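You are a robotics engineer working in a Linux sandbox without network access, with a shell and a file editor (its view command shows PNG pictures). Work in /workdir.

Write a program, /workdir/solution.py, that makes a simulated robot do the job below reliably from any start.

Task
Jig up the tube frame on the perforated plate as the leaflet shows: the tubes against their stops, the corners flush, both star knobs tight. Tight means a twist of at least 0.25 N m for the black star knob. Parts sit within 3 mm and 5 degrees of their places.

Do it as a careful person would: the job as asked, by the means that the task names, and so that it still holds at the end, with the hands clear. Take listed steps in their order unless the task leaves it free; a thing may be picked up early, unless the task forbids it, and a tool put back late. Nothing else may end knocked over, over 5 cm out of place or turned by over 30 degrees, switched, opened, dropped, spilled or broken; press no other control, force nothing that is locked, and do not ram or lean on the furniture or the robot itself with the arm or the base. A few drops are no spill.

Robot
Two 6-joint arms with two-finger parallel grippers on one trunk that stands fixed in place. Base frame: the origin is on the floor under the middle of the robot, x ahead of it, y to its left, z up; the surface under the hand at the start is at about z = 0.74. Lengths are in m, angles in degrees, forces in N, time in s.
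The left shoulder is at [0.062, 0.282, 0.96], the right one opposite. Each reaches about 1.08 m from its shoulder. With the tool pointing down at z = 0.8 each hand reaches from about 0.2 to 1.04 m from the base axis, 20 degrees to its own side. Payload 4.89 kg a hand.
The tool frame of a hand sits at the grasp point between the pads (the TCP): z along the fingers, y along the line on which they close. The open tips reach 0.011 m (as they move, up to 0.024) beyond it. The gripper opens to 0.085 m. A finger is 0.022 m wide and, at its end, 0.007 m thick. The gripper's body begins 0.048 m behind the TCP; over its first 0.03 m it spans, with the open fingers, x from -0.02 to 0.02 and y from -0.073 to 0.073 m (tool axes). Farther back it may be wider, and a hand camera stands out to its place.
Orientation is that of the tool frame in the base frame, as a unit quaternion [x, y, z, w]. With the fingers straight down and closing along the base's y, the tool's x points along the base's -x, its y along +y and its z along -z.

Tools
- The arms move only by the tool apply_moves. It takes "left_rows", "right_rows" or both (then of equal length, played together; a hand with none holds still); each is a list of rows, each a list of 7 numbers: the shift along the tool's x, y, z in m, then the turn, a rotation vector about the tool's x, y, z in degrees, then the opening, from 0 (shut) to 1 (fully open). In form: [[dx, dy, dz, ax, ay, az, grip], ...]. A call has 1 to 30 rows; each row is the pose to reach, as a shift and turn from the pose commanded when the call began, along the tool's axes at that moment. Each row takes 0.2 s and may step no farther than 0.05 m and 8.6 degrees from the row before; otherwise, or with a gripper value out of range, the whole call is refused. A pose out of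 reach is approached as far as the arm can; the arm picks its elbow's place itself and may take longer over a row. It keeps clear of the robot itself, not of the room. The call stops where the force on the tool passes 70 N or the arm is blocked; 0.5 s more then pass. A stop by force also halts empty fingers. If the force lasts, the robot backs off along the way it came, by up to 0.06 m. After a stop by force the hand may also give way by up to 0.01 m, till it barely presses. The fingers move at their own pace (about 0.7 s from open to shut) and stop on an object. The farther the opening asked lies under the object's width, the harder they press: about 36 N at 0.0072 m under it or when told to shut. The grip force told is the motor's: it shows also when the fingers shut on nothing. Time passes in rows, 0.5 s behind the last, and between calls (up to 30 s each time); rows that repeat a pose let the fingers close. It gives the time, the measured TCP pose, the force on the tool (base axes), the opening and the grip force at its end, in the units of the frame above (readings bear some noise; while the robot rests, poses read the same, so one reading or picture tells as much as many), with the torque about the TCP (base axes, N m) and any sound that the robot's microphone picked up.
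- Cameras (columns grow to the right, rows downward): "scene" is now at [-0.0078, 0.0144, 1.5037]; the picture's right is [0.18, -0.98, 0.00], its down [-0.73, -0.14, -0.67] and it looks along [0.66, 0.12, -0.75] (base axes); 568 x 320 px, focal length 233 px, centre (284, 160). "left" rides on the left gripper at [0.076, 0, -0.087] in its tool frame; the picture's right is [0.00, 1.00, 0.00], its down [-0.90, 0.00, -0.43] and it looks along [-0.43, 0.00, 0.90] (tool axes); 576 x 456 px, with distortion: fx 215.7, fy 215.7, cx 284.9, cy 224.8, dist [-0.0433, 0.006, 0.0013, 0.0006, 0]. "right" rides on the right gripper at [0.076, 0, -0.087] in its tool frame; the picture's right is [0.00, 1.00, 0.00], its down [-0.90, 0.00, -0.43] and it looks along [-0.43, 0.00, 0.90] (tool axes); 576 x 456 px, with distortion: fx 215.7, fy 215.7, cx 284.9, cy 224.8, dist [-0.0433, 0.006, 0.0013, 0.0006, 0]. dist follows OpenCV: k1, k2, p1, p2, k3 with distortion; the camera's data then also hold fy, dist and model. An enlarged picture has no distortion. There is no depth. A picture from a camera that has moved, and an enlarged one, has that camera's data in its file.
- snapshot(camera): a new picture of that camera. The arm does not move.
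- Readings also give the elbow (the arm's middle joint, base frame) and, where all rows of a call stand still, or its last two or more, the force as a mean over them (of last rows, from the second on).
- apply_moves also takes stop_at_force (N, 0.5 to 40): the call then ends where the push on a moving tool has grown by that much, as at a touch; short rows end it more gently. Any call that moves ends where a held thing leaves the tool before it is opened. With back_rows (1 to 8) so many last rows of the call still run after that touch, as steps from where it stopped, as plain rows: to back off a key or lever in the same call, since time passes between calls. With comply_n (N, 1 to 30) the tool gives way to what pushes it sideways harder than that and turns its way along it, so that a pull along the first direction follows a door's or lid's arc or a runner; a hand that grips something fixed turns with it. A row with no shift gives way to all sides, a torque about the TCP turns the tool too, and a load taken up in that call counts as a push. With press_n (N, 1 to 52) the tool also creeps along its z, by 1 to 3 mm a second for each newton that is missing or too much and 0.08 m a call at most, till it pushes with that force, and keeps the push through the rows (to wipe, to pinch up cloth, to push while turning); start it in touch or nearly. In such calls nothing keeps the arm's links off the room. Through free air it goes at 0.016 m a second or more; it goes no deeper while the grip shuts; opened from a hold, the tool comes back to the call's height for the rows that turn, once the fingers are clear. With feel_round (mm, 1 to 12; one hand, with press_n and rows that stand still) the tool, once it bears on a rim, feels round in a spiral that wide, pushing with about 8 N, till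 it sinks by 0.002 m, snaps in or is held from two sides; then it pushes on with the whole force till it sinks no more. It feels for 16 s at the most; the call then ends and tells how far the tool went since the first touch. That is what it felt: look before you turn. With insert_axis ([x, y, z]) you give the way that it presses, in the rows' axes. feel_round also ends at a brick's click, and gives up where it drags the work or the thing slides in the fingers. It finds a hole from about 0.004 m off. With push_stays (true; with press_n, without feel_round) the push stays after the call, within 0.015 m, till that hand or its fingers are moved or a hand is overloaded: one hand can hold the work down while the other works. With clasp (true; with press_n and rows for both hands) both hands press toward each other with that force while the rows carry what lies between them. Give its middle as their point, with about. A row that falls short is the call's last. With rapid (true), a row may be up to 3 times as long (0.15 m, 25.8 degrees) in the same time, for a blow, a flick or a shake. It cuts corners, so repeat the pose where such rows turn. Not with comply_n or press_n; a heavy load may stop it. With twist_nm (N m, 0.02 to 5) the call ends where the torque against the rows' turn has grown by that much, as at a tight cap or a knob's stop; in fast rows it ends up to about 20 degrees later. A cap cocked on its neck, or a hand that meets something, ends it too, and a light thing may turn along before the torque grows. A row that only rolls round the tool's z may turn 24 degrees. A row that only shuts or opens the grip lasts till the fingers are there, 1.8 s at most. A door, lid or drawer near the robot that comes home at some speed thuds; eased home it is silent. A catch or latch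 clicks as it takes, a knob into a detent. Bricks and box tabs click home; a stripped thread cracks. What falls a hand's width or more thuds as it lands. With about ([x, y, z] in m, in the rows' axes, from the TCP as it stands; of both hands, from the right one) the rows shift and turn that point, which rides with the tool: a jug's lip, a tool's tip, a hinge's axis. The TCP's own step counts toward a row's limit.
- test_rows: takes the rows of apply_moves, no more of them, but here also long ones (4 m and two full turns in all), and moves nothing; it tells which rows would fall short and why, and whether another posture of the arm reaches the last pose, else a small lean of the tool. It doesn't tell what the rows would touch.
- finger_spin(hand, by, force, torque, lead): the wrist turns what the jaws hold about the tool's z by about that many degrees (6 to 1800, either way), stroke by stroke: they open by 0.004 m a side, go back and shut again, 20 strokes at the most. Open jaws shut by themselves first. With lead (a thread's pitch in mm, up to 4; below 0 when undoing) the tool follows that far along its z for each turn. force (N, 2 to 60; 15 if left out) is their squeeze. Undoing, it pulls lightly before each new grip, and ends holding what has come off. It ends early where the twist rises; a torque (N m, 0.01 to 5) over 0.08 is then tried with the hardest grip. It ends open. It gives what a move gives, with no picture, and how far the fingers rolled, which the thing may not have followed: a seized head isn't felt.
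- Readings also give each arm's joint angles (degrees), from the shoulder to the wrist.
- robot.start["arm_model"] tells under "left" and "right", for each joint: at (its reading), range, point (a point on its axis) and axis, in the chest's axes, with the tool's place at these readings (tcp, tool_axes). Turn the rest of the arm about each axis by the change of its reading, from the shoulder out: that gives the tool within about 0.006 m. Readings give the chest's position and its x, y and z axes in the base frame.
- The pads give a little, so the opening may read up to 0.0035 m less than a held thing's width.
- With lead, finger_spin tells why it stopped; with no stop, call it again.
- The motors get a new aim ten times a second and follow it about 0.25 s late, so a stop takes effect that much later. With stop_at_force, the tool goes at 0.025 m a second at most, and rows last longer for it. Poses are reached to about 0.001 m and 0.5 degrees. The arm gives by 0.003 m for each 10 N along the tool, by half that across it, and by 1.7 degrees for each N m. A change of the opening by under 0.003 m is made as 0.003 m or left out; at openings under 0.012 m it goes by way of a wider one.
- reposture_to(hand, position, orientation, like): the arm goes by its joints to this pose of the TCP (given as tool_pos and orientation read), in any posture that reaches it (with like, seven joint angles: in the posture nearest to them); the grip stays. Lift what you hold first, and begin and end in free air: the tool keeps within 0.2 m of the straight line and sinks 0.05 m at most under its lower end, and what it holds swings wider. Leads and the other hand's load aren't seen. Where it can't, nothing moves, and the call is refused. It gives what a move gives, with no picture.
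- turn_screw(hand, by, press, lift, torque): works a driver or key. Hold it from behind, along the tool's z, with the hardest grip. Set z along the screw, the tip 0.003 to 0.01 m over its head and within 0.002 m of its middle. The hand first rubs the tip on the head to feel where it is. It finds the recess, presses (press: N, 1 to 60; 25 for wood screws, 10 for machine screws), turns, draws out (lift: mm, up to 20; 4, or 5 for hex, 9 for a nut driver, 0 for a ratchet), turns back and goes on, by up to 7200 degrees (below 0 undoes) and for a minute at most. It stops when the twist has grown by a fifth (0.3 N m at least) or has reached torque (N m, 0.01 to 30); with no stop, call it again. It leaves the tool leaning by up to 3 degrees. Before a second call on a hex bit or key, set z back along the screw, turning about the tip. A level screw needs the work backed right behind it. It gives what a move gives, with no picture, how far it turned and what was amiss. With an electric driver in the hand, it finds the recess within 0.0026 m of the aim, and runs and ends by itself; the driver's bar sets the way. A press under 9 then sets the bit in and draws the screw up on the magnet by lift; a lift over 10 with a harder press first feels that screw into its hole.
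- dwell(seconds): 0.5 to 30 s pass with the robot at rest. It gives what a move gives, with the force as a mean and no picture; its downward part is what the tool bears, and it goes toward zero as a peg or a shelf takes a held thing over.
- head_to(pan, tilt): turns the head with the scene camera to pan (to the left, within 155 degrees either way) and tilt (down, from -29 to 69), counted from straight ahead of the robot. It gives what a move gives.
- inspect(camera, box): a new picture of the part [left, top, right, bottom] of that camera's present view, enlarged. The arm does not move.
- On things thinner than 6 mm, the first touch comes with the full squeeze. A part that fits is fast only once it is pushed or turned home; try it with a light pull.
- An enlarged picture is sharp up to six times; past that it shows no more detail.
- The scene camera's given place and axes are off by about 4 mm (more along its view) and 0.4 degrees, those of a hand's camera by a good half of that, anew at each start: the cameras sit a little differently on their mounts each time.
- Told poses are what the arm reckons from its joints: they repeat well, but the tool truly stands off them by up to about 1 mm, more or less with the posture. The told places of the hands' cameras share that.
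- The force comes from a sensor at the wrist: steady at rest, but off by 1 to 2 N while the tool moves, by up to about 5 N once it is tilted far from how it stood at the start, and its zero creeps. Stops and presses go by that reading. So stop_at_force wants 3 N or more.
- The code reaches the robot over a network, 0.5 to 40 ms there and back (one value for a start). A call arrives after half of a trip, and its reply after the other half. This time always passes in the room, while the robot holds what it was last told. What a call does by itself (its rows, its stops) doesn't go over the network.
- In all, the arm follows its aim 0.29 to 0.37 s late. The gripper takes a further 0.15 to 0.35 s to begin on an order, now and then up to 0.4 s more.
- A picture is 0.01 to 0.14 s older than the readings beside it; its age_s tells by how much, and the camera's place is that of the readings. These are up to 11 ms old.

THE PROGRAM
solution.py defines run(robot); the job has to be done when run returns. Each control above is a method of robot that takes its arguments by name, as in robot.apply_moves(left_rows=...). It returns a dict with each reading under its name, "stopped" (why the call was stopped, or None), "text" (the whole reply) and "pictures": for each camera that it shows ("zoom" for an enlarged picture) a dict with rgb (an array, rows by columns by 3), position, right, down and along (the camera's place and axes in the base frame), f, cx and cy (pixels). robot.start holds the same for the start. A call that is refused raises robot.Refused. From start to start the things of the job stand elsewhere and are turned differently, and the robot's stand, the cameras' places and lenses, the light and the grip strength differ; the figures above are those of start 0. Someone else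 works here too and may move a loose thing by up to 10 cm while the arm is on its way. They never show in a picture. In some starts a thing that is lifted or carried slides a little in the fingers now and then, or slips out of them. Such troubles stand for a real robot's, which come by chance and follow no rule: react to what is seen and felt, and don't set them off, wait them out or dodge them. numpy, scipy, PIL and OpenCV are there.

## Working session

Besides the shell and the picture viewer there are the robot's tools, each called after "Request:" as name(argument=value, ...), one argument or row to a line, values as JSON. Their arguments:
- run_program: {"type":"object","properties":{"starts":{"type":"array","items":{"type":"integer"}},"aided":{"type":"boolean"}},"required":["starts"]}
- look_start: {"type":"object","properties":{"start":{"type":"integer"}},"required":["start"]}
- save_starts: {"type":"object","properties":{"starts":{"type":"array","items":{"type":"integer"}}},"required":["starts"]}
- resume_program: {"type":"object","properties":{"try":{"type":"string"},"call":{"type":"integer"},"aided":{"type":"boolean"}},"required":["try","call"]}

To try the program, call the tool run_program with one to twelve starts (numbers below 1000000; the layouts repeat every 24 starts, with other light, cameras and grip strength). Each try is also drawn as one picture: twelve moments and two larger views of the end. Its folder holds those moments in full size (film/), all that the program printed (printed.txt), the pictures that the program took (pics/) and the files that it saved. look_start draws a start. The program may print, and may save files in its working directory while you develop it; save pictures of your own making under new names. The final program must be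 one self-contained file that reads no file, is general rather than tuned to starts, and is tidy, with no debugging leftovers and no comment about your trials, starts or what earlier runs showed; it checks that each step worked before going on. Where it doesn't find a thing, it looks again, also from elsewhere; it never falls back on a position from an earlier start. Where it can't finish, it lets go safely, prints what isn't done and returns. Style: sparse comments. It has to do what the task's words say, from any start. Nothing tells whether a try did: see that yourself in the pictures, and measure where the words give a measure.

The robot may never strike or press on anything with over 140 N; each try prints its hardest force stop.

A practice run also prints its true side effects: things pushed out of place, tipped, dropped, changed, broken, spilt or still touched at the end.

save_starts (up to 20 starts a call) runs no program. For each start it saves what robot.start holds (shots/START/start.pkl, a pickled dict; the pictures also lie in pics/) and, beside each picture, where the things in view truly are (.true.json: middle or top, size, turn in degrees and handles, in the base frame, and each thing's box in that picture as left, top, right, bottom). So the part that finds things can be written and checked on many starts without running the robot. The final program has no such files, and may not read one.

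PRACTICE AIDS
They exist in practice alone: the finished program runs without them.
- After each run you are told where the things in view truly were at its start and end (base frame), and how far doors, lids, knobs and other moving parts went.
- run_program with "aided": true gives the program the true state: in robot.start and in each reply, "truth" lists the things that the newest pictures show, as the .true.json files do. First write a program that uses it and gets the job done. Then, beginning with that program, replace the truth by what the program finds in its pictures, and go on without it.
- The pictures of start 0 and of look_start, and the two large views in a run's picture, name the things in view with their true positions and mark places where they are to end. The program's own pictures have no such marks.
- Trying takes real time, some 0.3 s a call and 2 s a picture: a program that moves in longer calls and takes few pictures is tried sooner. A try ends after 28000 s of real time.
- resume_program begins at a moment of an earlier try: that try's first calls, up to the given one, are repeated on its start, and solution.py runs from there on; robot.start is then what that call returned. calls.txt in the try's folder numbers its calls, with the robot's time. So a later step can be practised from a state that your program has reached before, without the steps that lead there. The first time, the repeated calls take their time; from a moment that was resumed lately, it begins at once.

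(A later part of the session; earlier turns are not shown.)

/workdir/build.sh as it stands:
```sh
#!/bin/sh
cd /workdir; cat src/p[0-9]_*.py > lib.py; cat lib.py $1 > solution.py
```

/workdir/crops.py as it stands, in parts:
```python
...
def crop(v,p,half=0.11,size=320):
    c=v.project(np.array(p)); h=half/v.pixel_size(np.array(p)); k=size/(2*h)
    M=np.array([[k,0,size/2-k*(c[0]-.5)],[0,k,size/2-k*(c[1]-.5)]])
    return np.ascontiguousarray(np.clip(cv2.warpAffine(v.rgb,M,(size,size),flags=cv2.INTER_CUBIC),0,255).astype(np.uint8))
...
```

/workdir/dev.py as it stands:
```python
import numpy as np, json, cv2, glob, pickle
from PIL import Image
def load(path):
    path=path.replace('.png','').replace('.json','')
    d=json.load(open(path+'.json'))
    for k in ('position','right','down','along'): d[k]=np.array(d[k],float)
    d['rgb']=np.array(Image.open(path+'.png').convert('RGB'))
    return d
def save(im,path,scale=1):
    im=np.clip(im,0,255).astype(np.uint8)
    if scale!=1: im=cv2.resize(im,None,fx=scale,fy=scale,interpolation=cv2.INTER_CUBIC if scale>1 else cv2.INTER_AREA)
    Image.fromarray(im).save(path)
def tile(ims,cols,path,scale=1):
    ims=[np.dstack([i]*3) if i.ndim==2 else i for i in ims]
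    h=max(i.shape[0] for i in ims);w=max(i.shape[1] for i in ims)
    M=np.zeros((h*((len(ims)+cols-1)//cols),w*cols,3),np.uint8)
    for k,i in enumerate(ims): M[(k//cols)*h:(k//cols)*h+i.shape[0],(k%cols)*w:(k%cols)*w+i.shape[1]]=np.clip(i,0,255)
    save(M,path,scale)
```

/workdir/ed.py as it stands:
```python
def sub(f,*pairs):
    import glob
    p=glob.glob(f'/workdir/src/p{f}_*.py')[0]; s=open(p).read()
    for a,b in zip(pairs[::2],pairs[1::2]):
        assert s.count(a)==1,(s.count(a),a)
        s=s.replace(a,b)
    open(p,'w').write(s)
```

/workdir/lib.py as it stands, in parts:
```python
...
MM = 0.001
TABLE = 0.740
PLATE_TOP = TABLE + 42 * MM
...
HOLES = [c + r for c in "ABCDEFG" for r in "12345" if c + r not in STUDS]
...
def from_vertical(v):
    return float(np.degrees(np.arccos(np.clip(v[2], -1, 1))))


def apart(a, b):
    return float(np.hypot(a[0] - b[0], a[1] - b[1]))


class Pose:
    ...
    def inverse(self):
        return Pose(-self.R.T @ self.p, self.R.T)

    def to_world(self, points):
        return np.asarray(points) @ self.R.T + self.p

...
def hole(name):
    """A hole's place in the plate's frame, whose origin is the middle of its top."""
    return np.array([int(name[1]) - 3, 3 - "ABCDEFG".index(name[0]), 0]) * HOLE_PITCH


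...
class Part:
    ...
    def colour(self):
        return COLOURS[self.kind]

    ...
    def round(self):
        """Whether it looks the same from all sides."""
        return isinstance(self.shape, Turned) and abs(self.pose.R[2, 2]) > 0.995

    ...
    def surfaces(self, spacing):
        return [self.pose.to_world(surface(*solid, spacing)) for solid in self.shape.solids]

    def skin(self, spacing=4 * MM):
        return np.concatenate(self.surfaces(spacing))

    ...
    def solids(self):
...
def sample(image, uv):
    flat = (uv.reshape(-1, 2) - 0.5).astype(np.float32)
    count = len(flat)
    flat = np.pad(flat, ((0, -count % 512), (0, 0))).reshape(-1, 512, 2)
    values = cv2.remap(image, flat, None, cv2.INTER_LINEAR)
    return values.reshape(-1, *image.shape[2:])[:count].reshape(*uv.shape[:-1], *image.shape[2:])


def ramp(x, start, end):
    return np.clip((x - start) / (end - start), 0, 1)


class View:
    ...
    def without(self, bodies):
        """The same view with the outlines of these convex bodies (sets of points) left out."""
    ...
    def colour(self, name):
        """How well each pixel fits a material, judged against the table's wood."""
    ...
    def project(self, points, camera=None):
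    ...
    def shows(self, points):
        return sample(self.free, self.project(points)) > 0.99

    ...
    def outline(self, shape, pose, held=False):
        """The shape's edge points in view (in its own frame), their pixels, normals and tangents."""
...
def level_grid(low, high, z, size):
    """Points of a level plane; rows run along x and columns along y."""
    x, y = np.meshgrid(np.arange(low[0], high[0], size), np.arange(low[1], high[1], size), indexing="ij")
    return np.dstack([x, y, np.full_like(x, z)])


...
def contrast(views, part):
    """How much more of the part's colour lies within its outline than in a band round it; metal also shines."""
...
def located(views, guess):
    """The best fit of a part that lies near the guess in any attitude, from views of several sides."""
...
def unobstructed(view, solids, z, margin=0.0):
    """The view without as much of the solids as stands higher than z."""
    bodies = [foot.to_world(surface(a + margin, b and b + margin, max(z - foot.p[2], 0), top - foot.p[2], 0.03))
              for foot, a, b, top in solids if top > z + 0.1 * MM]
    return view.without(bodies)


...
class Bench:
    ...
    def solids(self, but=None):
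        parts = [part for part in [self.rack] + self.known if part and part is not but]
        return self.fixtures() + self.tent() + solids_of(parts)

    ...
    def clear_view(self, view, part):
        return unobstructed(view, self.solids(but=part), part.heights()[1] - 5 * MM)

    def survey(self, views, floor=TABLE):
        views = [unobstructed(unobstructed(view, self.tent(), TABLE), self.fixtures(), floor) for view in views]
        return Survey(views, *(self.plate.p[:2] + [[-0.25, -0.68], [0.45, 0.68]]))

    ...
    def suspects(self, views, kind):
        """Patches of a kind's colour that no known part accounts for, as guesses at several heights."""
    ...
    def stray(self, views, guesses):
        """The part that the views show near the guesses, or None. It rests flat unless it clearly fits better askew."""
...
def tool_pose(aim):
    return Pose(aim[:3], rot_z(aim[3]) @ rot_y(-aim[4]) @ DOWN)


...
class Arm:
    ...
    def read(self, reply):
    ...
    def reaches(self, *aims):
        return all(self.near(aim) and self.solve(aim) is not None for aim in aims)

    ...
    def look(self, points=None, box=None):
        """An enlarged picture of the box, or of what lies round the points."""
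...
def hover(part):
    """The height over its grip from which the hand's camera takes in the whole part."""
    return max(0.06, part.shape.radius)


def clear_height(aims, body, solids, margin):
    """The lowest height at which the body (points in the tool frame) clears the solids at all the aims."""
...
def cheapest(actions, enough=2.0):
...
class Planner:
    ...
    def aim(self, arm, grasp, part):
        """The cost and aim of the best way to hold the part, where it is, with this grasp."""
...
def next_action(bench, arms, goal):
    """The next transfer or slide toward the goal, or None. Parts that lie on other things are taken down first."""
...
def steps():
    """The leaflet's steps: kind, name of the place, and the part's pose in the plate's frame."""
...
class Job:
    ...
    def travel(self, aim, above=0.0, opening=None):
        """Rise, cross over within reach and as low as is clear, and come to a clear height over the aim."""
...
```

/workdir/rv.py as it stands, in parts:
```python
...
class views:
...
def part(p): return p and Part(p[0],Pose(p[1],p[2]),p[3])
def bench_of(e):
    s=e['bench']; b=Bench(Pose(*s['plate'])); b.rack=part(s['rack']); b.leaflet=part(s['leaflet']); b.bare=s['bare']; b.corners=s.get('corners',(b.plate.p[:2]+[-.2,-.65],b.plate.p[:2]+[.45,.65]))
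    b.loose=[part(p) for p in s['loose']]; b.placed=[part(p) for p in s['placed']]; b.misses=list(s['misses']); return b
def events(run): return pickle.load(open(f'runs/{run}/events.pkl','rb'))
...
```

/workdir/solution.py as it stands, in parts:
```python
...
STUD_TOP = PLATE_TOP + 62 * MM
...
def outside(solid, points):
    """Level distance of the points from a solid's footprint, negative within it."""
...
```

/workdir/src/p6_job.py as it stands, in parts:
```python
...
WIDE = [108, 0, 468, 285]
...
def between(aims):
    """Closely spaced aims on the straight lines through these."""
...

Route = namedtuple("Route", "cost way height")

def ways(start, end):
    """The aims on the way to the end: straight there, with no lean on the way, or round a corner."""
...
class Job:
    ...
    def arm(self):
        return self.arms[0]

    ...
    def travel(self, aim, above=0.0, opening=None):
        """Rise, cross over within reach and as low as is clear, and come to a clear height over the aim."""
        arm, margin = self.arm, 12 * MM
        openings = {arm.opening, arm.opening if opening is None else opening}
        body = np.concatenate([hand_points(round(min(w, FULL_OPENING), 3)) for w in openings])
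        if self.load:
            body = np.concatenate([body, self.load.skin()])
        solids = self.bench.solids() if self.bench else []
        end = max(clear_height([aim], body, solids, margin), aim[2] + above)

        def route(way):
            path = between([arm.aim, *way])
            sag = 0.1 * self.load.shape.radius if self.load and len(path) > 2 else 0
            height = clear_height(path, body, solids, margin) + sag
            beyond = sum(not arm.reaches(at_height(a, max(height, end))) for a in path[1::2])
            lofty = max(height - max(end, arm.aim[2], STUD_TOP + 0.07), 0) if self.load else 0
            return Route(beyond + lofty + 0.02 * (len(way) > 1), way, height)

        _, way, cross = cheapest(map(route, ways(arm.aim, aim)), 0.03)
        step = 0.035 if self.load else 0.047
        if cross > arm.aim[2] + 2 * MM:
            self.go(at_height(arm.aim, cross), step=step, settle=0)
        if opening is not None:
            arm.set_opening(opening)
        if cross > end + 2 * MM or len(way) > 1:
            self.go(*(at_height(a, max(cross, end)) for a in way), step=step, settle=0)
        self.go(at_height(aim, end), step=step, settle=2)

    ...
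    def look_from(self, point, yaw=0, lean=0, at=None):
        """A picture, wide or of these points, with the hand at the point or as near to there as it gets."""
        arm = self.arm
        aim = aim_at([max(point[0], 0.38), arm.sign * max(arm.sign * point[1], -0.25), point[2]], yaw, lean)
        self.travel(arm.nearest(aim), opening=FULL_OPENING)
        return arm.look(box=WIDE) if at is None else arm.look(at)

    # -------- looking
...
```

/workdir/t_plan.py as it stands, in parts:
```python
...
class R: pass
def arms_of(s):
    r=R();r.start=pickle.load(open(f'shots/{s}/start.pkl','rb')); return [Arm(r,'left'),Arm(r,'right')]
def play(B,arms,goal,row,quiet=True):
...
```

View /workdir/v/a.png

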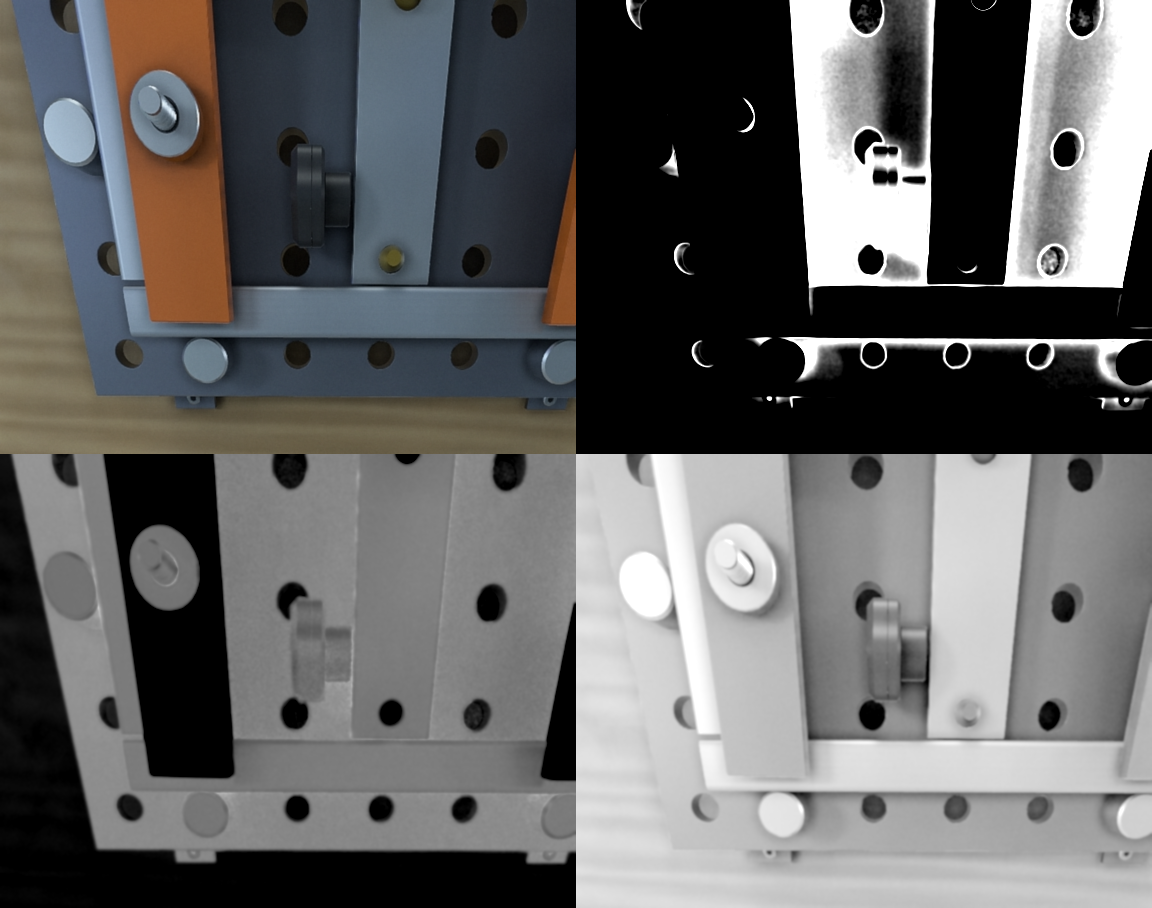

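```bash
cd /workdir && ls runs | awk -F_ '{print $1}' | uniq -c | tail -22 | tr '\n' ' '; ls runs/*/views.pkl | wc -l; cat > t_k2.py <<'E'
from rv import *
import os
np.set_printoptions(precision=2,suppress=True)
for run in sys.argv[1:]:
    if not os.path.exists(f'runs/{run}/views.pkl'): continue
    V=views(run); E=events(run); B=bench_of(E[-1])
    K=[p for p in B.placed if p.kind=='knob']
    ids=[i for i,d in enumerate(V.D) if any(n['what']=='confirm' and n['part']=='knob' and n['pose'] is not None and n['pose'][0][2]>.8 for n in d.get('notes',[]))]
    for i in ids[:2]:
        v=V[i]; n=[n for n in v.notes if n['what']=='confirm' and n['part']=='knob'][0]; k=Part('knob',Pose(*n['pose']))
        a,b,l=np.moveaxis(v.tones,-1,0); cool=2*a+1.4*b
        m=np.zeros(l.shape,np.uint8); cv2.fillConvexPoly(m,cv2.convexHull(v.project(k.surfaces(1)[1]).astype(np.int32)),1); m=cv2.erode(m,np.ones((7,7)))*v.free>0
        pts=B.plate.to_world([[x*MM,y*MM,0] for x in range(-120,121,4) for y in range(-170,171,4) if min(apart([x*MM,y*MM],hole(h)) for h in HOLES)>.011])
        w=v.without([p.skin(.02) for p in B.placed]); pts=pts[w.shows(pts)]; uv=v.project(pts)
        if len(pts)<20: continue
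        pc,pl=sample(cool,uv),sample(l,uv); q=(10,50,90); d=pl<np.percentile(pl,30)
        print(run,v.side[0],'knob',np.percentile(cool[m],q),np.percentile(l[m],q),'plate',np.percentile(pc,q),np.percentile(pl,q),'dark',np.median(pc[d]).round(2), 'ab',np.array([np.median(a[m]),np.median(b[m]),np.median(sample(a,uv)),np.median(sample(b,uv))]))
E
OMP_NUM_THREADS=1 python t_k2.py $(ls runs | grep -E "^0(29|3[0-8])_") 2>&1 | head -70
```

```text
     12 016       3 017       1 018       1 019       5 020      12 021       1 022       8 023       6 024       6 025       6 026       6 027       4 028       4 029       4 030       6 031       6 033       6 034      12 035      12 036       3 037      12 038 93
029_start104 l knob [0.69 1.05 1.07] [-0.88 -0.84 -0.59] plate [1.04 1.19 1.24] [-0.99 -0.46 -0.25] dark 1.2 ab [0.35 0.24 0.41 0.26]
029_start104 l knob [0.48 0.9  0.94] [-1.16 -0.84 -0.68] plate [0.9  1.   1.09] [-0.98 -0.62 -0.19] dark 0.93 ab [0.31 0.2  0.37 0.2 ]
029_start105 l knob [0.67 1.03 1.07] [-1.06 -0.76 -0.45] plate [0.99 1.17 1.26] [-1.23 -0.48 -0.19] dark 1.08 ab [0.36 0.22 0.41 0.25]
029_start105 l knob [0.58 0.91 0.94] [-1.57 -0.95 -0.67] plate [0.92 1.05 1.09] [-1.32 -0.86 -0.15] dark 0.99 ab [0.31 0.2  0.37 0.22]
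029_start97 l knob [0.68 1.05 1.09] [-1.18 -0.87 -0.6 ] plate [1.04 1.18 1.27] [-1.27 -0.56 -0.26] dark 1.18 ab [0.36 0.23 0.41 0.25]
029_start97 l knob [0.32 0.93 0.97] [-1.53 -1.01 -0.77] plate [0.95 1.07 1.12] [-1.36 -0.9  -0.13] dark 1.03 ab [0.32 0.21 0.38 0.23]
029_start99 l knob [0.6  1.06 1.1 ] [-0.89 -0.86 -0.62] plate [1.06 1.19 1.27] [-1.05 -0.5  -0.18] dark 1.23 ab [0.35 0.26 0.4  0.27]
029_start99 l knob [0.61 0.96 1.  ] [-1.19 -0.85 -0.71] plate [0.96 1.09 1.14] [-1.18 -0.75 -0.12] dark 1.04 ab [0.32 0.21 0.39 0.23]
030_start121 l knob [0.69 1.   1.05] [-1.   -0.78 -0.41] plate [0.91 1.17 1.24] [-1.11 -0.48 -0.32] dark 1.03 ab [0.35 0.21 0.41 0.25]
030_start121 l knob [0.51 0.92 0.98] [-1.11 -0.79 -0.59] plate [0.95 1.05 1.14] [-0.88 -0.6  -0.23] dark 0.98 ab [0.32 0.2  0.38 0.22]
030_start125 l knob [0.43 1.11 1.17] [-1.04 -0.96 -0.69] plate [1.14 1.22 1.35] [-1.19 -0.65 -0.34] dark 1.33 ab [0.37 0.26 0.42 0.28]
030_start125 l knob [0.63 0.95 1.07] [-1.48 -1.02 -0.77] plate [0.97 1.1  1.18] [-1.29 -0.92 -0.16] dark 1.1 ab [0.32 0.22 0.38 0.24]
030_start128 l knob [0.59 0.95 1.02] [-1.12 -0.74 -0.45] plate [0.9  1.09 1.21] [-1.34 -0.55 -0.17] dark 0.95 ab [0.33 0.2  0.39 0.23]
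030_start128 l knob [0.41 0.95 1.  ] [-1.36 -0.98 -0.77] plate [1.01 1.09 1.16] [-1.12 -0.75 -0.12] dark 1.1 ab [0.33 0.21 0.38 0.23]
030_start129 l knob [0.62 1.03 1.06] [-0.83 -0.69 -0.31] plate [0.95 1.17 1.23] [-0.99 -0.34 -0.22] dark 0.99 ab [0.35 0.22 0.41 0.25]
030_start129 l knob [0.72 0.97 1.03] [-1.11 -0.87 -0.48] plate [0.98 1.08 1.14] [-0.96 -0.67 -0.21] dark 0.99 ab [0.33 0.21 0.38 0.23]
033_start11 l knob [0.5  1.01 1.05] [-0.93 -0.88 -0.6 ] plate [0.99 1.14 1.19] [-0.96 -0.47 -0.32] dark 1.15 ab [0.34 0.23 0.4  0.25]
033_start11 l knob [0.7  0.95 1.  ] [-0.91 -0.87 -0.61] plate [1.04 1.09 1.13] [-0.76 -0.54 -0.19] dark 1.09 ab [0.32 0.22 0.38 0.24]
033_start14 l knob [0.58 0.97 1.  ] [-0.8  -0.75 -0.5 ] plate [0.95 1.12 1.18] [-1.05 -0.38 -0.19] dark 1.0 ab [0.33 0.21 0.4  0.23]
033_start14 l knob [0.7  0.93 0.96] [-0.96 -0.88 -0.71] plate [1.06 1.09 1.14] [-0.91 -0.62 -0.21] dark 1.09 ab [0.32 0.21 0.39 0.23]
033_start2 l knob [0.7  1.04 1.1 ] [-0.97 -0.92 -0.67] plate [1.02 1.19 1.26] [-0.97 -0.57 -0.39] dark 1.17 ab [0.35 0.24 0.41 0.26]
033_start2 l knob [0.66 0.99 1.04] [-0.9  -0.84 -0.41] plate [1.07 1.13 1.18] [-0.71 -0.47 -0.24] dark 1.12 ab [0.33 0.23 0.39 0.25]
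033_start3 l knob [0.56 1.02 1.05] [-1.   -0.97 -0.68] plate [0.89 1.13 1.22] [-1.26 -0.57 -0.37] dark 0.96 ab [0.35 0.23 0.4  0.24]
033_start3 l knob [0.55 1.   1.03] [-1.09 -0.87 -0.61] plate [1.03 1.1  1.15] [-0.93 -0.64 -0.19] dark 1.06 ab [0.34 0.22 0.39 0.23]
033_start4 l knob [0.6  0.92 0.95] [-0.71 -0.64 -0.39] plate [0.86 1.08 1.14] [-0.85 -0.28 -0.16] dark 0.92 ab [0.31 0.2  0.38 0.23]
033_start4 l knob [0.75 0.93 0.97] [-0.83 -0.77 -0.51] plate [1.03 1.09 1.16] [-0.7  -0.42 -0.2 ] dark 1.06 ab [0.32 0.21 0.39 0.23]
033_start8 l knob [0.37 0.79 0.82] [-0.96 -0.92 -0.7 ] plate [0.76 0.94 0.98] [-1.07 -0.49 -0.25] dark 0.91 ab [0.27 0.18 0.33 0.2 ]
033_start8 l knob [0.48 0.88 0.92] [-0.91 -0.84 -0.56] plate [0.98 1.04 1.08] [-0.8  -0.54 -0.17] dark 1.01 ab [0.3  0.2  0.36 0.22]
035_start36 l knob [0.55 0.9  0.93] [-1.09 -1.03 -0.85] plate [0.89 1.03 1.12] [-1.38 -0.68 -0.32] dark 0.96 ab [0.31 0.19 0.37 0.21]
035_start36 l knob [0.56 0.93 0.99] [-1.14 -0.9  -0.72] plate [1.03 1.08 1.13] [-1.   -0.65 -0.08] dark 1.1 ab [0.32 0.2  0.39 0.22]
035_start37 l knob [0.75 1.13 1.18] [-1.2  -1.16 -1.  ] plate [1.14 1.26 1.31] [-1.21 -0.76 -0.55] dark 1.28 ab [0.38 0.26 0.43 0.28]
035_start37 l knob [0.54 0.96 1.  ] [-0.9  -0.86 -0.54] plate [1.06 1.1  1.14] [-0.87 -0.62 -0.2 ] dark 1.11 ab [0.32 0.22 0.38 0.24]
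035_start38 l knob [0.69 0.99 1.04] [-0.62 -0.56 -0.27] plate [0.97 1.15 1.21] [-0.85 -0.2  -0.03] dark 1.12 ab [0.34 0.21 0.41 0.24]
035_start38 l knob [0.74 0.96 1.01] [-0.87 -0.8  -0.55] plate [1.06 1.12 1.17] [-0.82 -0.54 -0.19] dark 1.09 ab [0.32 0.22 0.39 0.24]
035_start39 l knob [0.68 1.09 1.11] [-1.04 -1.01 -0.76] plate [1.13 1.19 1.29] [-1.1  -0.62 -0.3 ] dark 1.27 ab [0.35 0.27 0.4  0.28]
035_start39 l knob [0.44 0.96 0.99] [-1.05 -0.97 -0.78] plate [1.05 1.09 1.15] [-1.02 -0.71 -0.15] dark 1.13 ab [0.32 0.22 0.38 0.24]
035_start40 l knob [0.57 1.   1.03] [-0.76 -0.73 -0.55] plate [0.89 1.13 1.2 ] [-1.13 -0.38 -0.06] dark 0.98 ab [0.34 0.22 0.4  0.24]
035_start40 l knob [0.59 0.92 0.94] [-0.97 -0.92 -0.76] plate [1.02 1.07 1.11] [-0.96 -0.72 -0.26] dark 1.06 ab [0.31 0.21 0.37 0.23]
035_start41 l knob [0.58 1.02 1.06] [-1.03 -0.99 -0.72] plate [0.84 1.13 1.24] [-1.25 -0.74 -0.51] dark 1.17 ab [0.35 0.22 0.4  0.24]
035_start41 l knob [0.61 0.99 1.03] [-0.93 -0.89 -0.56] plate [1.02 1.13 1.19] [-0.89 -0.65 -0.38] dark 1.14 ab [0.34 0.22 0.39 0.24]
035_start42 l knob [0.61 1.03 1.06] [-0.85 -0.82 -0.63] plate [1.04 1.14 1.24] [-0.84 -0.4  -0.14] dark 1.21 ab [0.35 0.23 0.4  0.24]
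035_start42 l knob [0.56 0.99 1.03] [-0.93 -0.89 -0.69] plate [1.09 1.14 1.2 ] [-0.85 -0.63 -0.15] dark 1.17 ab [0.34 0.23 0.4  0.25]
035_start43 l knob [0.62 0.98 1.01] [-0.75 -0.7  -0.42] plate [0.86 1.13 1.19] [-1.02 -0.5  -0.24] dark 0.94 ab [0.34 0.22 0.39 0.24]
035_start43 l knob [0.7  0.99 1.02] [-0.79 -0.74 -0.29] plate [1.04 1.14 1.19] [-0.74 -0.46 -0.24] dark 1.14 ab [0.34 0.22 0.4  0.24]
035_start44 l knob [0.64 1.08 1.12] [-0.96 -0.92 -0.72] plate [1.08 1.21 1.28] [-1.2  -0.55 -0.05] dark 1.23 ab [0.38 0.22 0.44 0.24]
035_start44 l knob [0.42 0.87 0.91] [-1.09 -1.02 -0.89] plate [0.96 1.02 1.06] [-1.13 -0.78 -0.12] dark 1.03 ab [0.29 0.2  0.35 0.23]
035_start45 l knob [0.72 1.   1.04] [-0.83 -0.79 -0.57] plate [0.86 1.1  1.21] [-1.12 -0.45 -0.22] dark 0.95 ab [0.35 0.22 0.39 0.24]
035_start45 l knob [0.75 0.99 1.03] [-0.92 -0.88 -0.59] plate [1.06 1.12 1.2 ] [-0.99 -0.71 -0.26] dark 1.11 ab [0.34 0.22 0.4  0.24]
035_start46 l knob [0.6  0.96 1.02] [-0.75 -0.7  -0.46] plate [0.97 1.1  1.17] [-0.82 -0.3  -0.06] dark 1.11 ab [0.33 0.21 0.39 0.23]
035_start46 l knob [0.51 0.92 0.98] [-1.01 -0.95 -0.57] plate [1.01 1.08 1.13] [-0.93 -0.67 -0.22] dark 1.07 ab [0.31 0.21 0.37 0.24]
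035_start47 l knob [0.71 1.1  1.13] [-1.02 -0.99 -0.76] plate [1.15 1.21 1.3 ] [-1.07 -0.6  -0.36] dark 1.28 ab [0.36 0.27 0.41 0.28]
035_start47 l knob [0.58 0.97 1.  ] [-0.94 -0.9  -0.69] plate [1.07 1.11 1.15] [-0.87 -0.62 -0.15] dark 1.12 ab [0.33 0.22 0.38 0.24]
037_start67 l knob [0.57 0.93 0.97] [-0.8  -0.76 -0.53] plate [0.85 1.09 1.15] [-1.03 -0.4  -0.24] dark 0.93 ab [0.32 0.2  0.38 0.23]
037_start67 l knob [0.49 0.89 0.92] [-0.89 -0.84 -0.53] plate [0.98 1.06 1.11] [-0.89 -0.6  -0.24] dark 1.01 ab [0.3  0.2  0.37 0.22]
038_start1 l knob [0.5  0.98 1.01] [-0.98 -0.94 -0.64] plate [0.89 1.11 1.18] [-1.22 -0.58 -0.41] dark 1.06 ab [0.33 0.21 0.39 0.23]
038_start1 l knob [0.58 0.97 1.01] [-0.91 -0.84 -0.54] plate [1.02 1.09 1.14] [-0.85 -0.59 -0.2 ] dark 1.05 ab [0.33 0.21 0.39 0.23]
038_start10 l knob [0.54 1.02 1.07] [-0.94 -0.89 -0.57] plate [0.95 1.13 1.23] [-1.17 -0.55 -0.23] dark 1.19 ab [0.34 0.23 0.39 0.25]
038_start10 l knob [0.66 0.96 1.01] [-0.94 -0.89 -0.52] plate [1.04 1.1  1.15] [-0.97 -0.73 -0.16] dark 1.09 ab [0.32 0.22 0.38 0.24]
038_start20 l knob [0.53 1.   1.04] [-1.08 -1.04 -0.75] plate [0.96 1.13 1.2 ] [-1.19 -0.64 -0.46] dark 1.17 ab [0.34 0.21 0.4  0.23]
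038_start20 l knob [0.6  0.95 0.99] [-0.94 -0.9  -0.63] plate [1.05 1.09 1.13] [-0.89 -0.65 -0.22] dark 1.08 ab [0.33 0.21 0.38 0.23]
038_start4 l knob [0.66 0.92 0.96] [-0.84 -0.77 -0.51] plate [0.88 1.09 1.15] [-0.96 -0.4  -0.29] dark 0.96 ab [0.32 0.21 0.38 0.23]
038_start4 l knob [0.73 0.93 0.97] [-0.83 -0.76 -0.51] plate [1.02 1.09 1.16] [-0.69 -0.43 -0.21] dark 1.05 ab [0.32 0.21 0.39 0.23]
038_start60 l knob [0.63 0.93 0.97] [-0.88 -0.84 -0.65] plate [0.86 1.08 1.15] [-1.17 -0.47 -0.22] dark 0.94 ab [0.32 0.21 0.38 0.23]
038_start66 l knob [0.54 0.99 1.05] [-0.87 -0.83 -0.6 ] plate [1.06 1.13 1.18] [-0.91 -0.44 -0.21] dark 1.16 ab [0.34 0.22 0.39 0.24]
038_start66 l knob [0.55 0.93 0.98] [-0.95 -0.9  -0.71] plate [1.01 1.07 1.12] [-0.93 -0.66 -0.17] dark 1.06 ab [0.32 0.21 0.37 0.23]
038_start67 l knob [0.58 0.94 0.97] [-0.9  -0.85 -0.59] plate [0.85 1.09 1.16] [-1.13 -0.49 -0.35] dark 0.93 ab [0.32 0.2  0.38 0.23]
038_start67 l knob [0.51 0.89 0.92] [-0.9  -0.84 -0.52] plate [0.98 1.05 1.11] [-0.9  -0.6  -0.24] dark 1.0 ab [0.3  0.2  0.37 0.22]
```

```bash
cd /workdir && cat > t_k.py <<'E'
from rv import *
np.set_printoptions(precision=3,suppress=True)
E=events('038_start60'); V=views('038_start60')
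def discount(B,view):
    top = B.plate.to_world(level_grid((-0.125, -0.175), (0.126, 0.176), 0, 5 * MM)).reshape(-1,3)
    bare = top[unobstructed(view, B.solids(), PLATE_TOP).shows(top)]
    if len(bare) > 100:
        hue = view.tones[..., 0] - np.median(sample(view.tones[..., 0], view.project(bare)))
        view.colour("black")[:] *= np.maximum(ramp(hue, -0.015, -0.04), view.without([top]).free)
    return view
ims=[]
for i,e in enumerate(E):
    if e['what']=='search' and i>33:
        B=bench_of(e); vs=[discount(B,v) for v in V[e['n']-10:e['n']]]
        print(i,[(((g.middle-[*B.plate.p[:2],TABLE])*1e3).round(),g.tilt,round(g.merit,2)) for g in B.suspects(vs,'knob')[:6]])
        ims+=[vs[0],vs[5]]
    if e['what']=='study' and e['args'][0][0]=='knob' and i in (36,37,38,46):
        B=bench_of(e); vs=[discount(B,v) for v in V[e['n']:e['n']+4]]; G=[part(p) for p in e['args']]
        out=[]
        for g in G[:3]:
            cv=[B.clear_view(v,g) for v in vs]; p=located(cv,g); c=contrast(cv,p)
            out.append(f"{((p.middle-[*B.plate.p[:2],TABLE])*1e3).round()} t{from_vertical(p.axis):.0f} b{p.bearing:.0f} agree{p.merit-c:.2f} c{c:.2f}")
        print(i,e['n'],*out,sep=' | ',flush=True)
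        if i==37: ims+=vs
f=lambda x:np.dstack([np.clip(x*255,0,255)]*3).astype(np.uint8)
tile([cv2.resize(f(v.colour('black')),(400,316)) for v in ims[:8]],4,'v/a.png')
E
OMP_NUM_THREADS=1 python t_k.py
```

```text
35 [(array([ 26., -36.,  66.]), 90, 0.53), (array([ 28., -36.,  88.]), 90, 0.42)]
36 | 154 | [-47. -57.  70.] t110 b-170 agree0.11 c0.12 | [-53. -66.  43.] t44 b37 agree0.16 c0.11 | [-46. -45.  86.] t75 b-178 agree0.14 c0.08
37 | 158 | [ 29. -31.  67.] t105 b-90 agree0.22 c0.47 | [ 44. -44.  85.] t74 b-0 agree0.29 c0.09 | [ 42. -44.  92.] t74 b-0 agree0.26 c0.09
38 | 162 | [-47.  43.  62.] t115 b-180 agree0.18 c0.11 | [-51.  51.  77.] t97 b-180 agree0.26 c0.09 | [-48.  63.  91.] t79 b90 agree0.26 c0.03
43 [(array([ 26., -36.,  66.]), 90, 0.57), (array([ 26., -40.,  79.]), 180, 0.4), (array([ 130., -136.,   35.]), 180, 0.16)]
46 | 195 | [ 28. -34.  60.] t98 b-85 agree0.25 c0.50 | [ 25. -47.  65.] t90 b90 agree0.26 c0.37 | [ 54. -61.  50.] t74 b-0 agree0.24 c0.04
```

View /workdir/v/a.png

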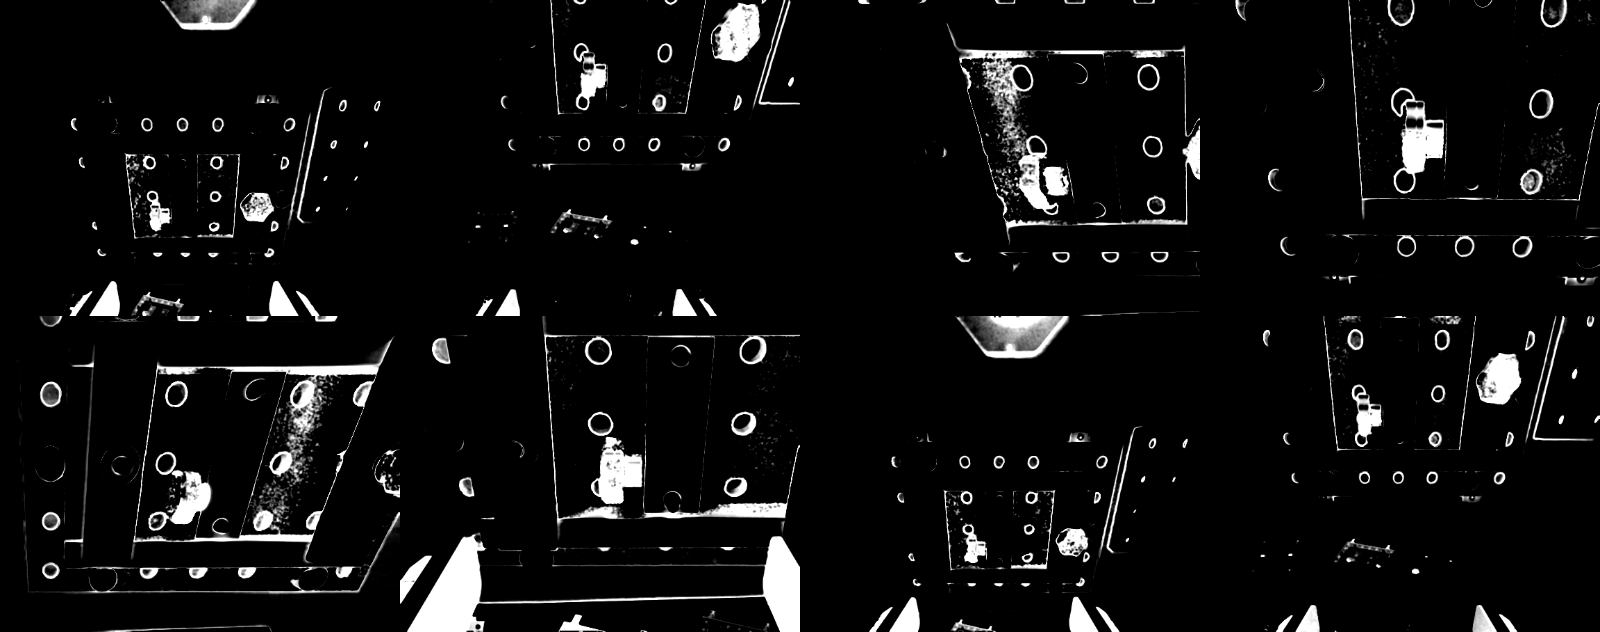

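```bash
cd /workdir && cat > t_k3.py <<'E'
from rv import *
from t_plan import arms_of, play
np.set_printoptions(precision=3,suppress=True)
exec(open('t_k.py').read().split('ims=[]')[0].split("np.set_printoptions(precision=3,suppress=True)")[1])
e=E[35];B=bench_of(e); G=B.suspects([discount(B,v) for v in V[e['n']-10:e['n']]],'knob')
ims=[]
for n in (158,195):
    vs=[discount(B,v) for v in V[n:n+4]]
    p=B.stray(vs,G[:2]) 
    q=located([B.clear_view(v,G[0]) for v in vs],G[0])
    for r in (p,q): print(r and f"{((r.middle-[*B.plate.p[:2],TABLE])*1e3).round()} t{from_vertical(r.axis):.0f} b{r.bearing:.0f} m{r.merit:.2f}")
    r=p or q
    from crops import crop
    for v in vs:
        v=copy.copy(v); im=np.ascontiguousarray(np.clip(v.rgb*1.6,0,255))
        _,uv,_,_=v.outline(r.shape,r.pose)
        for u in uv: im[int(u[1]),int(u[0])]=(0,255,0)
        v.rgb=im; ims.append(crop(v,r.middle,.04))
tile(ims,4,'v/a.png')
if p:
    B.loose=[p]; row=[]; arms=arms_of(0); play(B,arms,Part('knob',B.plate@steps()[-1][2]),row); print(row)
E
OMP_NUM_THREADS=1 python t_k3.py
```

```text
[ 26. -35.  64.] t90 b-90 m0.95
[ 25. -35.  65.] t94 b-90 m1.05
[ 25. -35.  64.] t90 b-90 m0.98
[ 25. -35.  65.] t94 b-89 m1.03
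['knob90 VIA r c5.1 [-0. -0.]>[90. -0.] 3s;', 'knob90 VIA r c3.3 [-0.  0.]>[45. -0.] 4s;', 'knob90 VIA r c0.2 [ 45. -45.]>[-8. 45.] 0s;']
```

View /workdir/v/a.png

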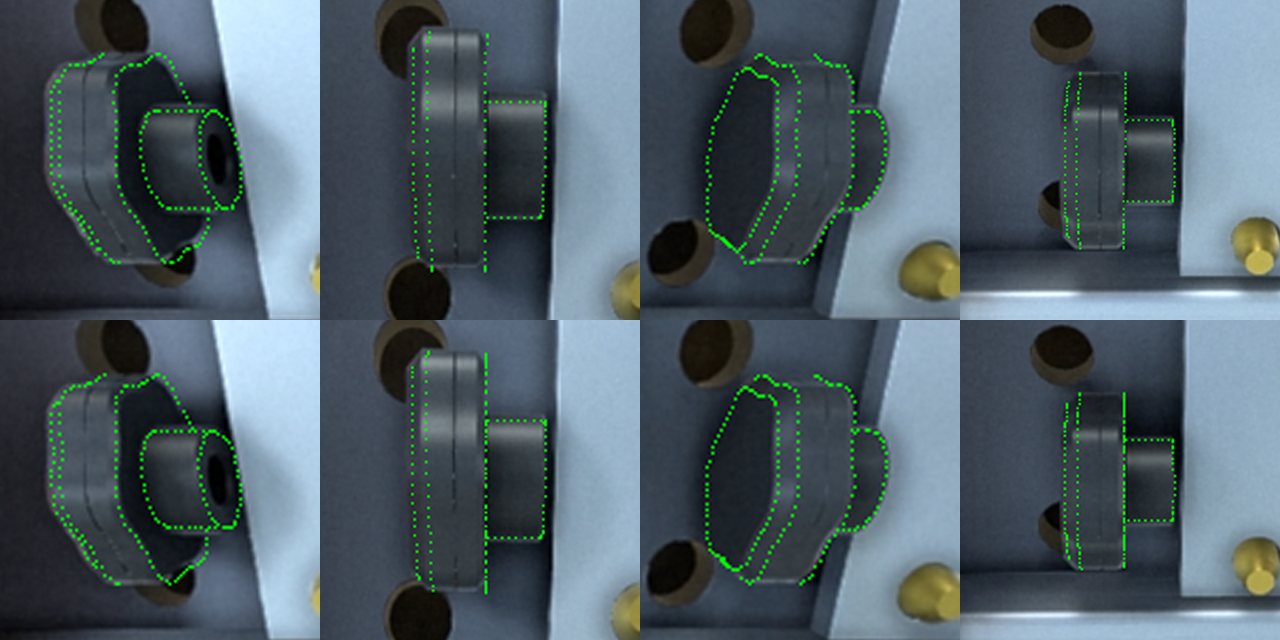

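```bash
cd /workdir && python - <<'E'
from ed import sub
sub(3,'''    def survey(self, views, floor=TABLE):
''','''    def discount_plate(self, view):
        """Take the plate out of the view's black: in shadow it is as dark as a knob, but a little bluer."""
        top = self.plate.to_world(level_grid((-0.125, -0.175), (0.126, 0.176), 0, 5 * MM)).reshape(-1, 3)
        bare, blue = top[unobstructed(view, self.solids(), PLATE_TOP).shows(top)], view.tones[..., 0]
        if len(bare) > 100:
            duller = ramp(np.median(sample(blue, view.project(bare))) - blue, 0.015, 0.04)
            view.colour("black")[:] *= np.maximum(duller, view.without([top]).free)
        return view

    def survey(self, views, floor=TABLE):
''')
sub(6,'''        return arm.look(box=WIDE) if at is None else arm.look(at)
''','''        return self.bench.discount_plate(arm.look(box=WIDE) if at is None else arm.look(at))
''',
'''Route = namedtuple("Route", "cost way height")''','''Route = namedtuple("Route", "cost way height end")
MARGINS = ((12 * MM, 0), (6 * MM, 0.3), (2 * MM, 0.6))  # room on the way, and its cost''',
'''        arm, margin = self.arm, 12 * MM
''','''        arm = self.arm
''',
'''        end = max(clear_height([aim], body, solids, margin), aim[2] + above)

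        def route(way):
            path = between([arm.aim, *way])
''','''
        def route(way, margin, cost):
            path, end = between([arm.aim, *way]), max(clear_height([aim], body, solids, margin), aim[2] + above)
''',
'''for a in path[1::2])''','''for a in path[:0:-2])''',
'''            return Route(beyond + lofty + 0.02 * (len(way) > 1), way, height)

        _, way, cross = cheapest(map(route, ways(arm.aim, aim)), 0.03)
''','''            return Route(cost + beyond + lofty + 0.02 * (len(way) > 1), way, height, end)

        routes = (cheapest((route(way, *margin) for way in ways(arm.aim, aim)), 0.03) for margin in MARGINS)
        _, way, cross, end = cheapest(routes, 1)
''')
E
sh build.sh; sed -n '/def travel/,/def park/p' src/p6_job.py; cat t_tr.py | head -40
```

```text
    def travel(self, aim, above=0.0, opening=None):
        """Rise, cross over within reach and as low as is clear, and come to a clear height over the aim."""
        arm = self.arm
        openings = {arm.opening, arm.opening if opening is None else opening}
        body = np.concatenate([hand_points(round(min(w, FULL_OPENING), 3)) for w in openings])
        if self.load:
            body = np.concatenate([body, self.load.skin()])
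        solids = self.bench.solids() if self.bench else []

        def route(way, margin, cost):
            path, end = between([arm.aim, *way]), max(clear_height([aim], body, solids, margin), aim[2] + above)
            sag = 0.1 * self.load.shape.radius if self.load and len(path) > 2 else 0
            height = clear_height(path, body, solids, margin) + sag
            beyond = sum(not arm.reaches(at_height(a, max(height, end))) for a in path[:0:-2])
            lofty = max(height - max(end, arm.aim[2], STUD_TOP + 0.07), 0) if self.load else 0
            return Route(cost + beyond + lofty + 0.02 * (len(way) > 1), way, height, end)

        routes = (cheapest((route(way, *margin) for way in ways(arm.aim, aim)), 0.03) for margin in MARGINS)
        _, way, cross, end = cheapest(routes, 1)
        step = 0.035 if self.load else 0.047
        if cross > arm.aim[2] + 2 * MM:
            self.go(at_height(arm.aim, cross), step=step, settle=0)
        if opening is not None:
            arm.set_opening(opening)
        if cross > end + 2 * MM or len(way) > 1:
            self.go(*(at_height(a, max(cross, end)) for a in way), step=step, settle=0)
        self.go(at_height(aim, end), step=step, settle=2)

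    def park(self):
from rv import *
from t_plan import arms_of,R
r=R(); r.start=pickle.load(open('shots/14/start.pkl','rb'))
E_=events('035_start42'); e=[e for e in E_ if e['what']=='step_toward' and e['args'][0]=='ring'][1]
J=Job(r); J.arms.reverse(); J.bench=bench_of(e); a=J.arm
ring=[p for p in J.bench.loose if p.kind=='ring'][0]; J.bench.loose.remove(ring)
a.aim=np.array([1.0002,0.3545,0.7667,-29.5,12.1]); a.opening=.028
J.load=Part('ring',tool_pose(a.aim).inverse()@ring.pose)
def go(*aims,**k): print([x.round(3).tolist() for x in aims],[a.reaches(x) for x in aims]); a.aim=aims[-1]
J.go=go
J.travel(np.array([0.6967,0.0503,0.8457,-21.9512,12.]))
a.aim=A=np.array([1.0002,0.3545,0.7667,-29.5,12.1]); Z=np.array([0.6967,0.0503,0.8457,-21.9512,12.])
body=np.concatenate([hand_points(.028),J.load.skin()]); S=J.bench.solids()
for way in ([Z],[shifted(A,[-.08,0,0]),Z],[shifted(A,[-.12,0,0]),Z],[shifted(A,[-.12,.03,0]),Z]):
    P=between([A,*way]); h=[clear_height([p],body,S,.012) for p in P]
    print(np.round(h,3)); print([int(a.reaches(at_height(p,max(h)))) for p in P])
```

```bash
cd /workdir && cat > t_r3.py <<'E'
from rv import *
from t_plan import arms_of,R
import time
r=R(); r.start=pickle.load(open('shots/0/start.pkl','rb'))
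for run,idx in (('038_start66',50),('037_start66',None),('035_start42',None)):
  E_=events(run); e=E_[idx] if idx else [e for e in E_ if e['what']=='step_toward' and e['args'][0]=='ring'][1]
  J=Job(r); J.arms.reverse(); J.bench=bench_of(e); a=J.arm; goal=part(e['args']); J.bench.misses=[]
  plan=next_action(J.bench,J.arms,goal); print(run,plan.pick.round(3),plan.cost,plan.goal is goal)
  def go(*aims,**k): print('   ',[x.round(3).tolist() for x in aims],[a.reaches(x) for x in aims]); a.aim=aims[-1]
  J.go=go; a.aim=np.array([0.6946,0.25,0.9042,-7.5,.4]); a.opening=.038
  t=time.time()
  J.travel(plan.pick,hover(plan.part),plan.grasp.opening); print(' .'); J.travel(plan.pick,opening=plan.grasp.opening); print(' .')
  a.aim=plan.pick; a.opening=.028; J.bench.loose.remove(plan.part); J.load=Part('ring',tool_pose(a.aim).inverse()@plan.part.pose)
  J.travel(plan.place); print(time.time()-t)
E
OMP_NUM_THREADS=1 python t_r3.py
```

```text
038_start66 [  1.001   0.356   0.767 -22.643  12.   ] 3.1317909660824217 True
    [[0.767, 0.339, 0.905, -12.043, 3.88], [1.001, 0.356, 0.905, -22.643, 12.0]] [True, True]
    [[1.001, 0.356, 0.827, -22.643, 12.0]] [True]
 .
    [[1.001, 0.356, 0.779, -22.643, 12.0]] [True]
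 .
    [[1.001, 0.356, 0.988, -22.643, 12.0]] [False]
    [[0.867, 0.307, 0.988, -22.643, 12.0], [0.696, 0.049, 0.988, -22.643, 12.0]] [True, True]
    [[0.696, 0.049, 0.883, -22.643, 12.0]] [True]
2.472590446472168
037_start66 [  1.002   0.356   0.767 -22.887  12.   ] 3.136244781525835 True
    [[0.767, 0.339, 0.886, -12.116, 3.88], [1.002, 0.356, 0.886, -22.887, 12.0]] [True, True]
    [[1.002, 0.356, 0.827, -22.887, 12.0]] [True]
 .
    [[1.002, 0.356, 0.779, -22.887, 12.0]] [True]
 .
    [[1.002, 0.356, 0.988, -22.887, 12.0]] [False]
    [[0.867, 0.307, 0.988, -22.887, 12.0], [0.696, 0.049, 0.988, -22.887, 12.0]] [True, True]
    [[0.696, 0.049, 0.883, -22.887, 12.0]] [True]
2.4287447929382324
035_start42 [  1.001   0.354   0.767 -29.451  12.   ] 3.160093687531579 True
    [[1.001, 0.354, 0.905, -29.451, 12.0]] [True]
    [[1.001, 0.354, 0.827, -29.451, 12.0]] [True]
 .
    [[1.001, 0.354, 0.779, -29.451, 12.0]] [True]
 .
    [[1.001, 0.354, 0.969, -29.451, 12.0]] [False]
    [[0.868, 0.306, 0.969, -27.201, 12.0], [0.697, 0.05, 0.969, -21.951, 12.0]] [True, True]
    [[0.697, 0.05, 0.883, -21.951, 12.0]] [True]
2.4646894931793213
```

```bash
cd /workdir && python - <<'E'
from ed import sub
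sub(6,'for a in path[:0:-2])','for a in path[::2] + path[-1:])')
E
sh build.sh; awk 'length>120' solution.py; OMP_NUM_THREADS=1 python t_r3.py
```

```text
038_start66 [  1.001   0.356   0.767 -22.643  12.   ] 3.1317909660824217 True
    [[0.767, 0.339, 0.905, -12.043, 3.88], [1.001, 0.356, 0.905, -22.643, 12.0]] [True, True]
    [[1.001, 0.356, 0.827, -22.643, 12.0]] [True]
 .
    [[1.001, 0.356, 0.779, -22.643, 12.0]] [True]
 .
    [[1.001, 0.356, 0.878, -22.643, 12.0]] [True]
    [[0.824, 0.349, 0.878, -22.643, 12.0], [0.696, 0.049, 0.878, -22.643, 12.0]] [True, True]
    [[0.696, 0.049, 0.852, -22.643, 12.0]] [True]
3.267298936843872
037_start66 [  1.002   0.356   0.767 -22.887  12.   ] 3.136244781525835 True
    [[0.767, 0.339, 0.886, -12.116, 3.88], [1.002, 0.356, 0.886, -22.887, 12.0]] [True, True]
    [[1.002, 0.356, 0.827, -22.887, 12.0]] [True]
 .
    [[1.002, 0.356, 0.779, -22.887, 12.0]] [True]
 .
    [[1.002, 0.356, 0.878, -22.887, 12.0]] [True]
    [[0.825, 0.349, 0.878, -22.887, 12.0], [0.696, 0.049, 0.878, -22.887, 12.0]] [True, True]
    [[0.696, 0.049, 0.852, -22.887, 12.0]] [True]
3.165476083755493
035_start42 [  1.001   0.354   0.767 -29.451  12.   ] 3.160093687531579 True
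    [[1.001, 0.354, 0.905, -29.451, 12.0]] [True]
    [[1.001, 0.354, 0.827, -29.451, 12.0]] [True]
 .
    [[1.001, 0.354, 0.779, -29.451, 12.0]] [True]
 .
    [[1.001, 0.354, 0.906, -29.451, 12.0]] [True]
    [[0.868, 0.306, 0.906, -27.201, 12.0], [0.697, 0.05, 0.906, -21.951, 12.0]] [True, True]
    [[0.697, 0.05, 0.852, -21.951, 12.0]] [True]
3.2541632652282715
```

```bash
cd /workdir && grep -n "clear_height" src/*.py | cut -c1-60 && python - <<'E'
from ed import sub
sub(5,'''def clear_height(aims, body, solids, margin):
    """The lowest height at which the body (points in the tool frame) clears the solids at all the aims."""
    height = 0.0
''','''def clear_height(aims, body, solids, berth):
    """The lowest height at which the body (in the tool frame) clears the solids at all aims, tall ones by the berth."""
    height, margin = 0.0, 12 * MM
''','''            low = low[outside(solid, low) < margin]
''','''            low = low[outside(solid, low) < (berth if solid.top > STUD_TOP + 0.03 else margin)]
''')
sub(6,'''MARGINS = ((12 * MM, 0), (6 * MM, 0.3), (2 * MM, 0.6))  # room on the way, and its cost''',
'''BERTHS = ((12 * MM, 0), (6 * MM, 0.3), (2 * MM, 0.6))  # room beside tall things, and its cost''',
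'def route(way, margin, cost):','def route(way, berth, cost):',
'max(clear_height([aim], body, solids, margin), aim[2] + above)','max(clear_height([aim], body, solids, berth), aim[2] + above)',
'clear_height(path, body, solids, margin) + sag','clear_height(path, body, solids, berth) + sag',
'route(way, *margin) for way in ways(arm.aim, aim)), 0.03) for margin in MARGINS)','route(way, *berth) for way in ways(arm.aim, aim)), 0.03) for berth in BERTHS)')
E
sh build.sh; awk 'length>120' solution.py; OMP_NUM_THREADS=1 python t_r3.py
```

```text
src/p5_planner.py:124:def clear_height(aims, body, solids, m
src/p6_job.py:121:            path, end = between([arm.aim, 
src/p6_job.py:123:            height = clear_height(path, bo
038_start66 [  1.001   0.356   0.767 -22.643  12.   ] 3.1317909660824217 True
    [[0.695, 0.25, 0.911, -7.5, 0.4]] [True]
    [[0.767, 0.339, 0.911, -12.043, 3.88], [1.001, 0.356, 0.911, -22.643, 12.0]] [True, True]
    [[1.001, 0.356, 0.836, -22.643, 12.0]] [True]
 .
    [[1.001, 0.356, 0.836, -22.643, 12.0]] [True]
 .
    [[1.001, 0.356, 0.884, -22.643, 12.0]] [True]
    [[0.824, 0.349, 0.884, -22.643, 12.0], [0.696, 0.049, 0.884, -22.643, 12.0]] [True, True]
    [[0.696, 0.049, 0.883, -22.643, 12.0]] [True]
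4.052037239074707
037_start66 [  1.002   0.356   0.767 -22.887  12.   ] 3.136244781525835 True
    [[0.767, 0.339, 0.892, -12.116, 3.88], [1.002, 0.356, 0.892, -22.887, 12.0]] [True, True]
    [[1.002, 0.356, 0.836, -22.887, 12.0]] [True]
 .
    [[1.002, 0.356, 0.836, -22.887, 12.0]] [True]
 .
    [[1.002, 0.356, 0.884, -22.887, 12.0]] [True]
    [[0.825, 0.349, 0.884, -22.887, 12.0], [0.696, 0.049, 0.884, -22.887, 12.0]] [True, True]
    [[0.696, 0.049, 0.883, -22.887, 12.0]] [True]
3.99809193611145
035_start42 [  1.001   0.354   0.767 -29.451  12.   ] 3.160093687531579 True
    [[0.89, 0.38, 0.879, -22.866, 8.52], [1.001, 0.354, 0.879, -29.451, 12.0]] [True, True]
    [[1.001, 0.354, 0.836, -29.451, 12.0]] [True]
 .
    [[1.001, 0.354, 0.836, -29.451, 12.0]] [True]
 .
    [[1.001, 0.354, 0.884, -29.451, 12.0]] [True]
    [[0.825, 0.348, 0.884, -27.201, 12.0], [0.697, 0.05, 0.884, -21.951, 12.0]] [True, True]
    [[0.697, 0.05, 0.883, -21.951, 12.0]] [True]
4.098154067993164
```

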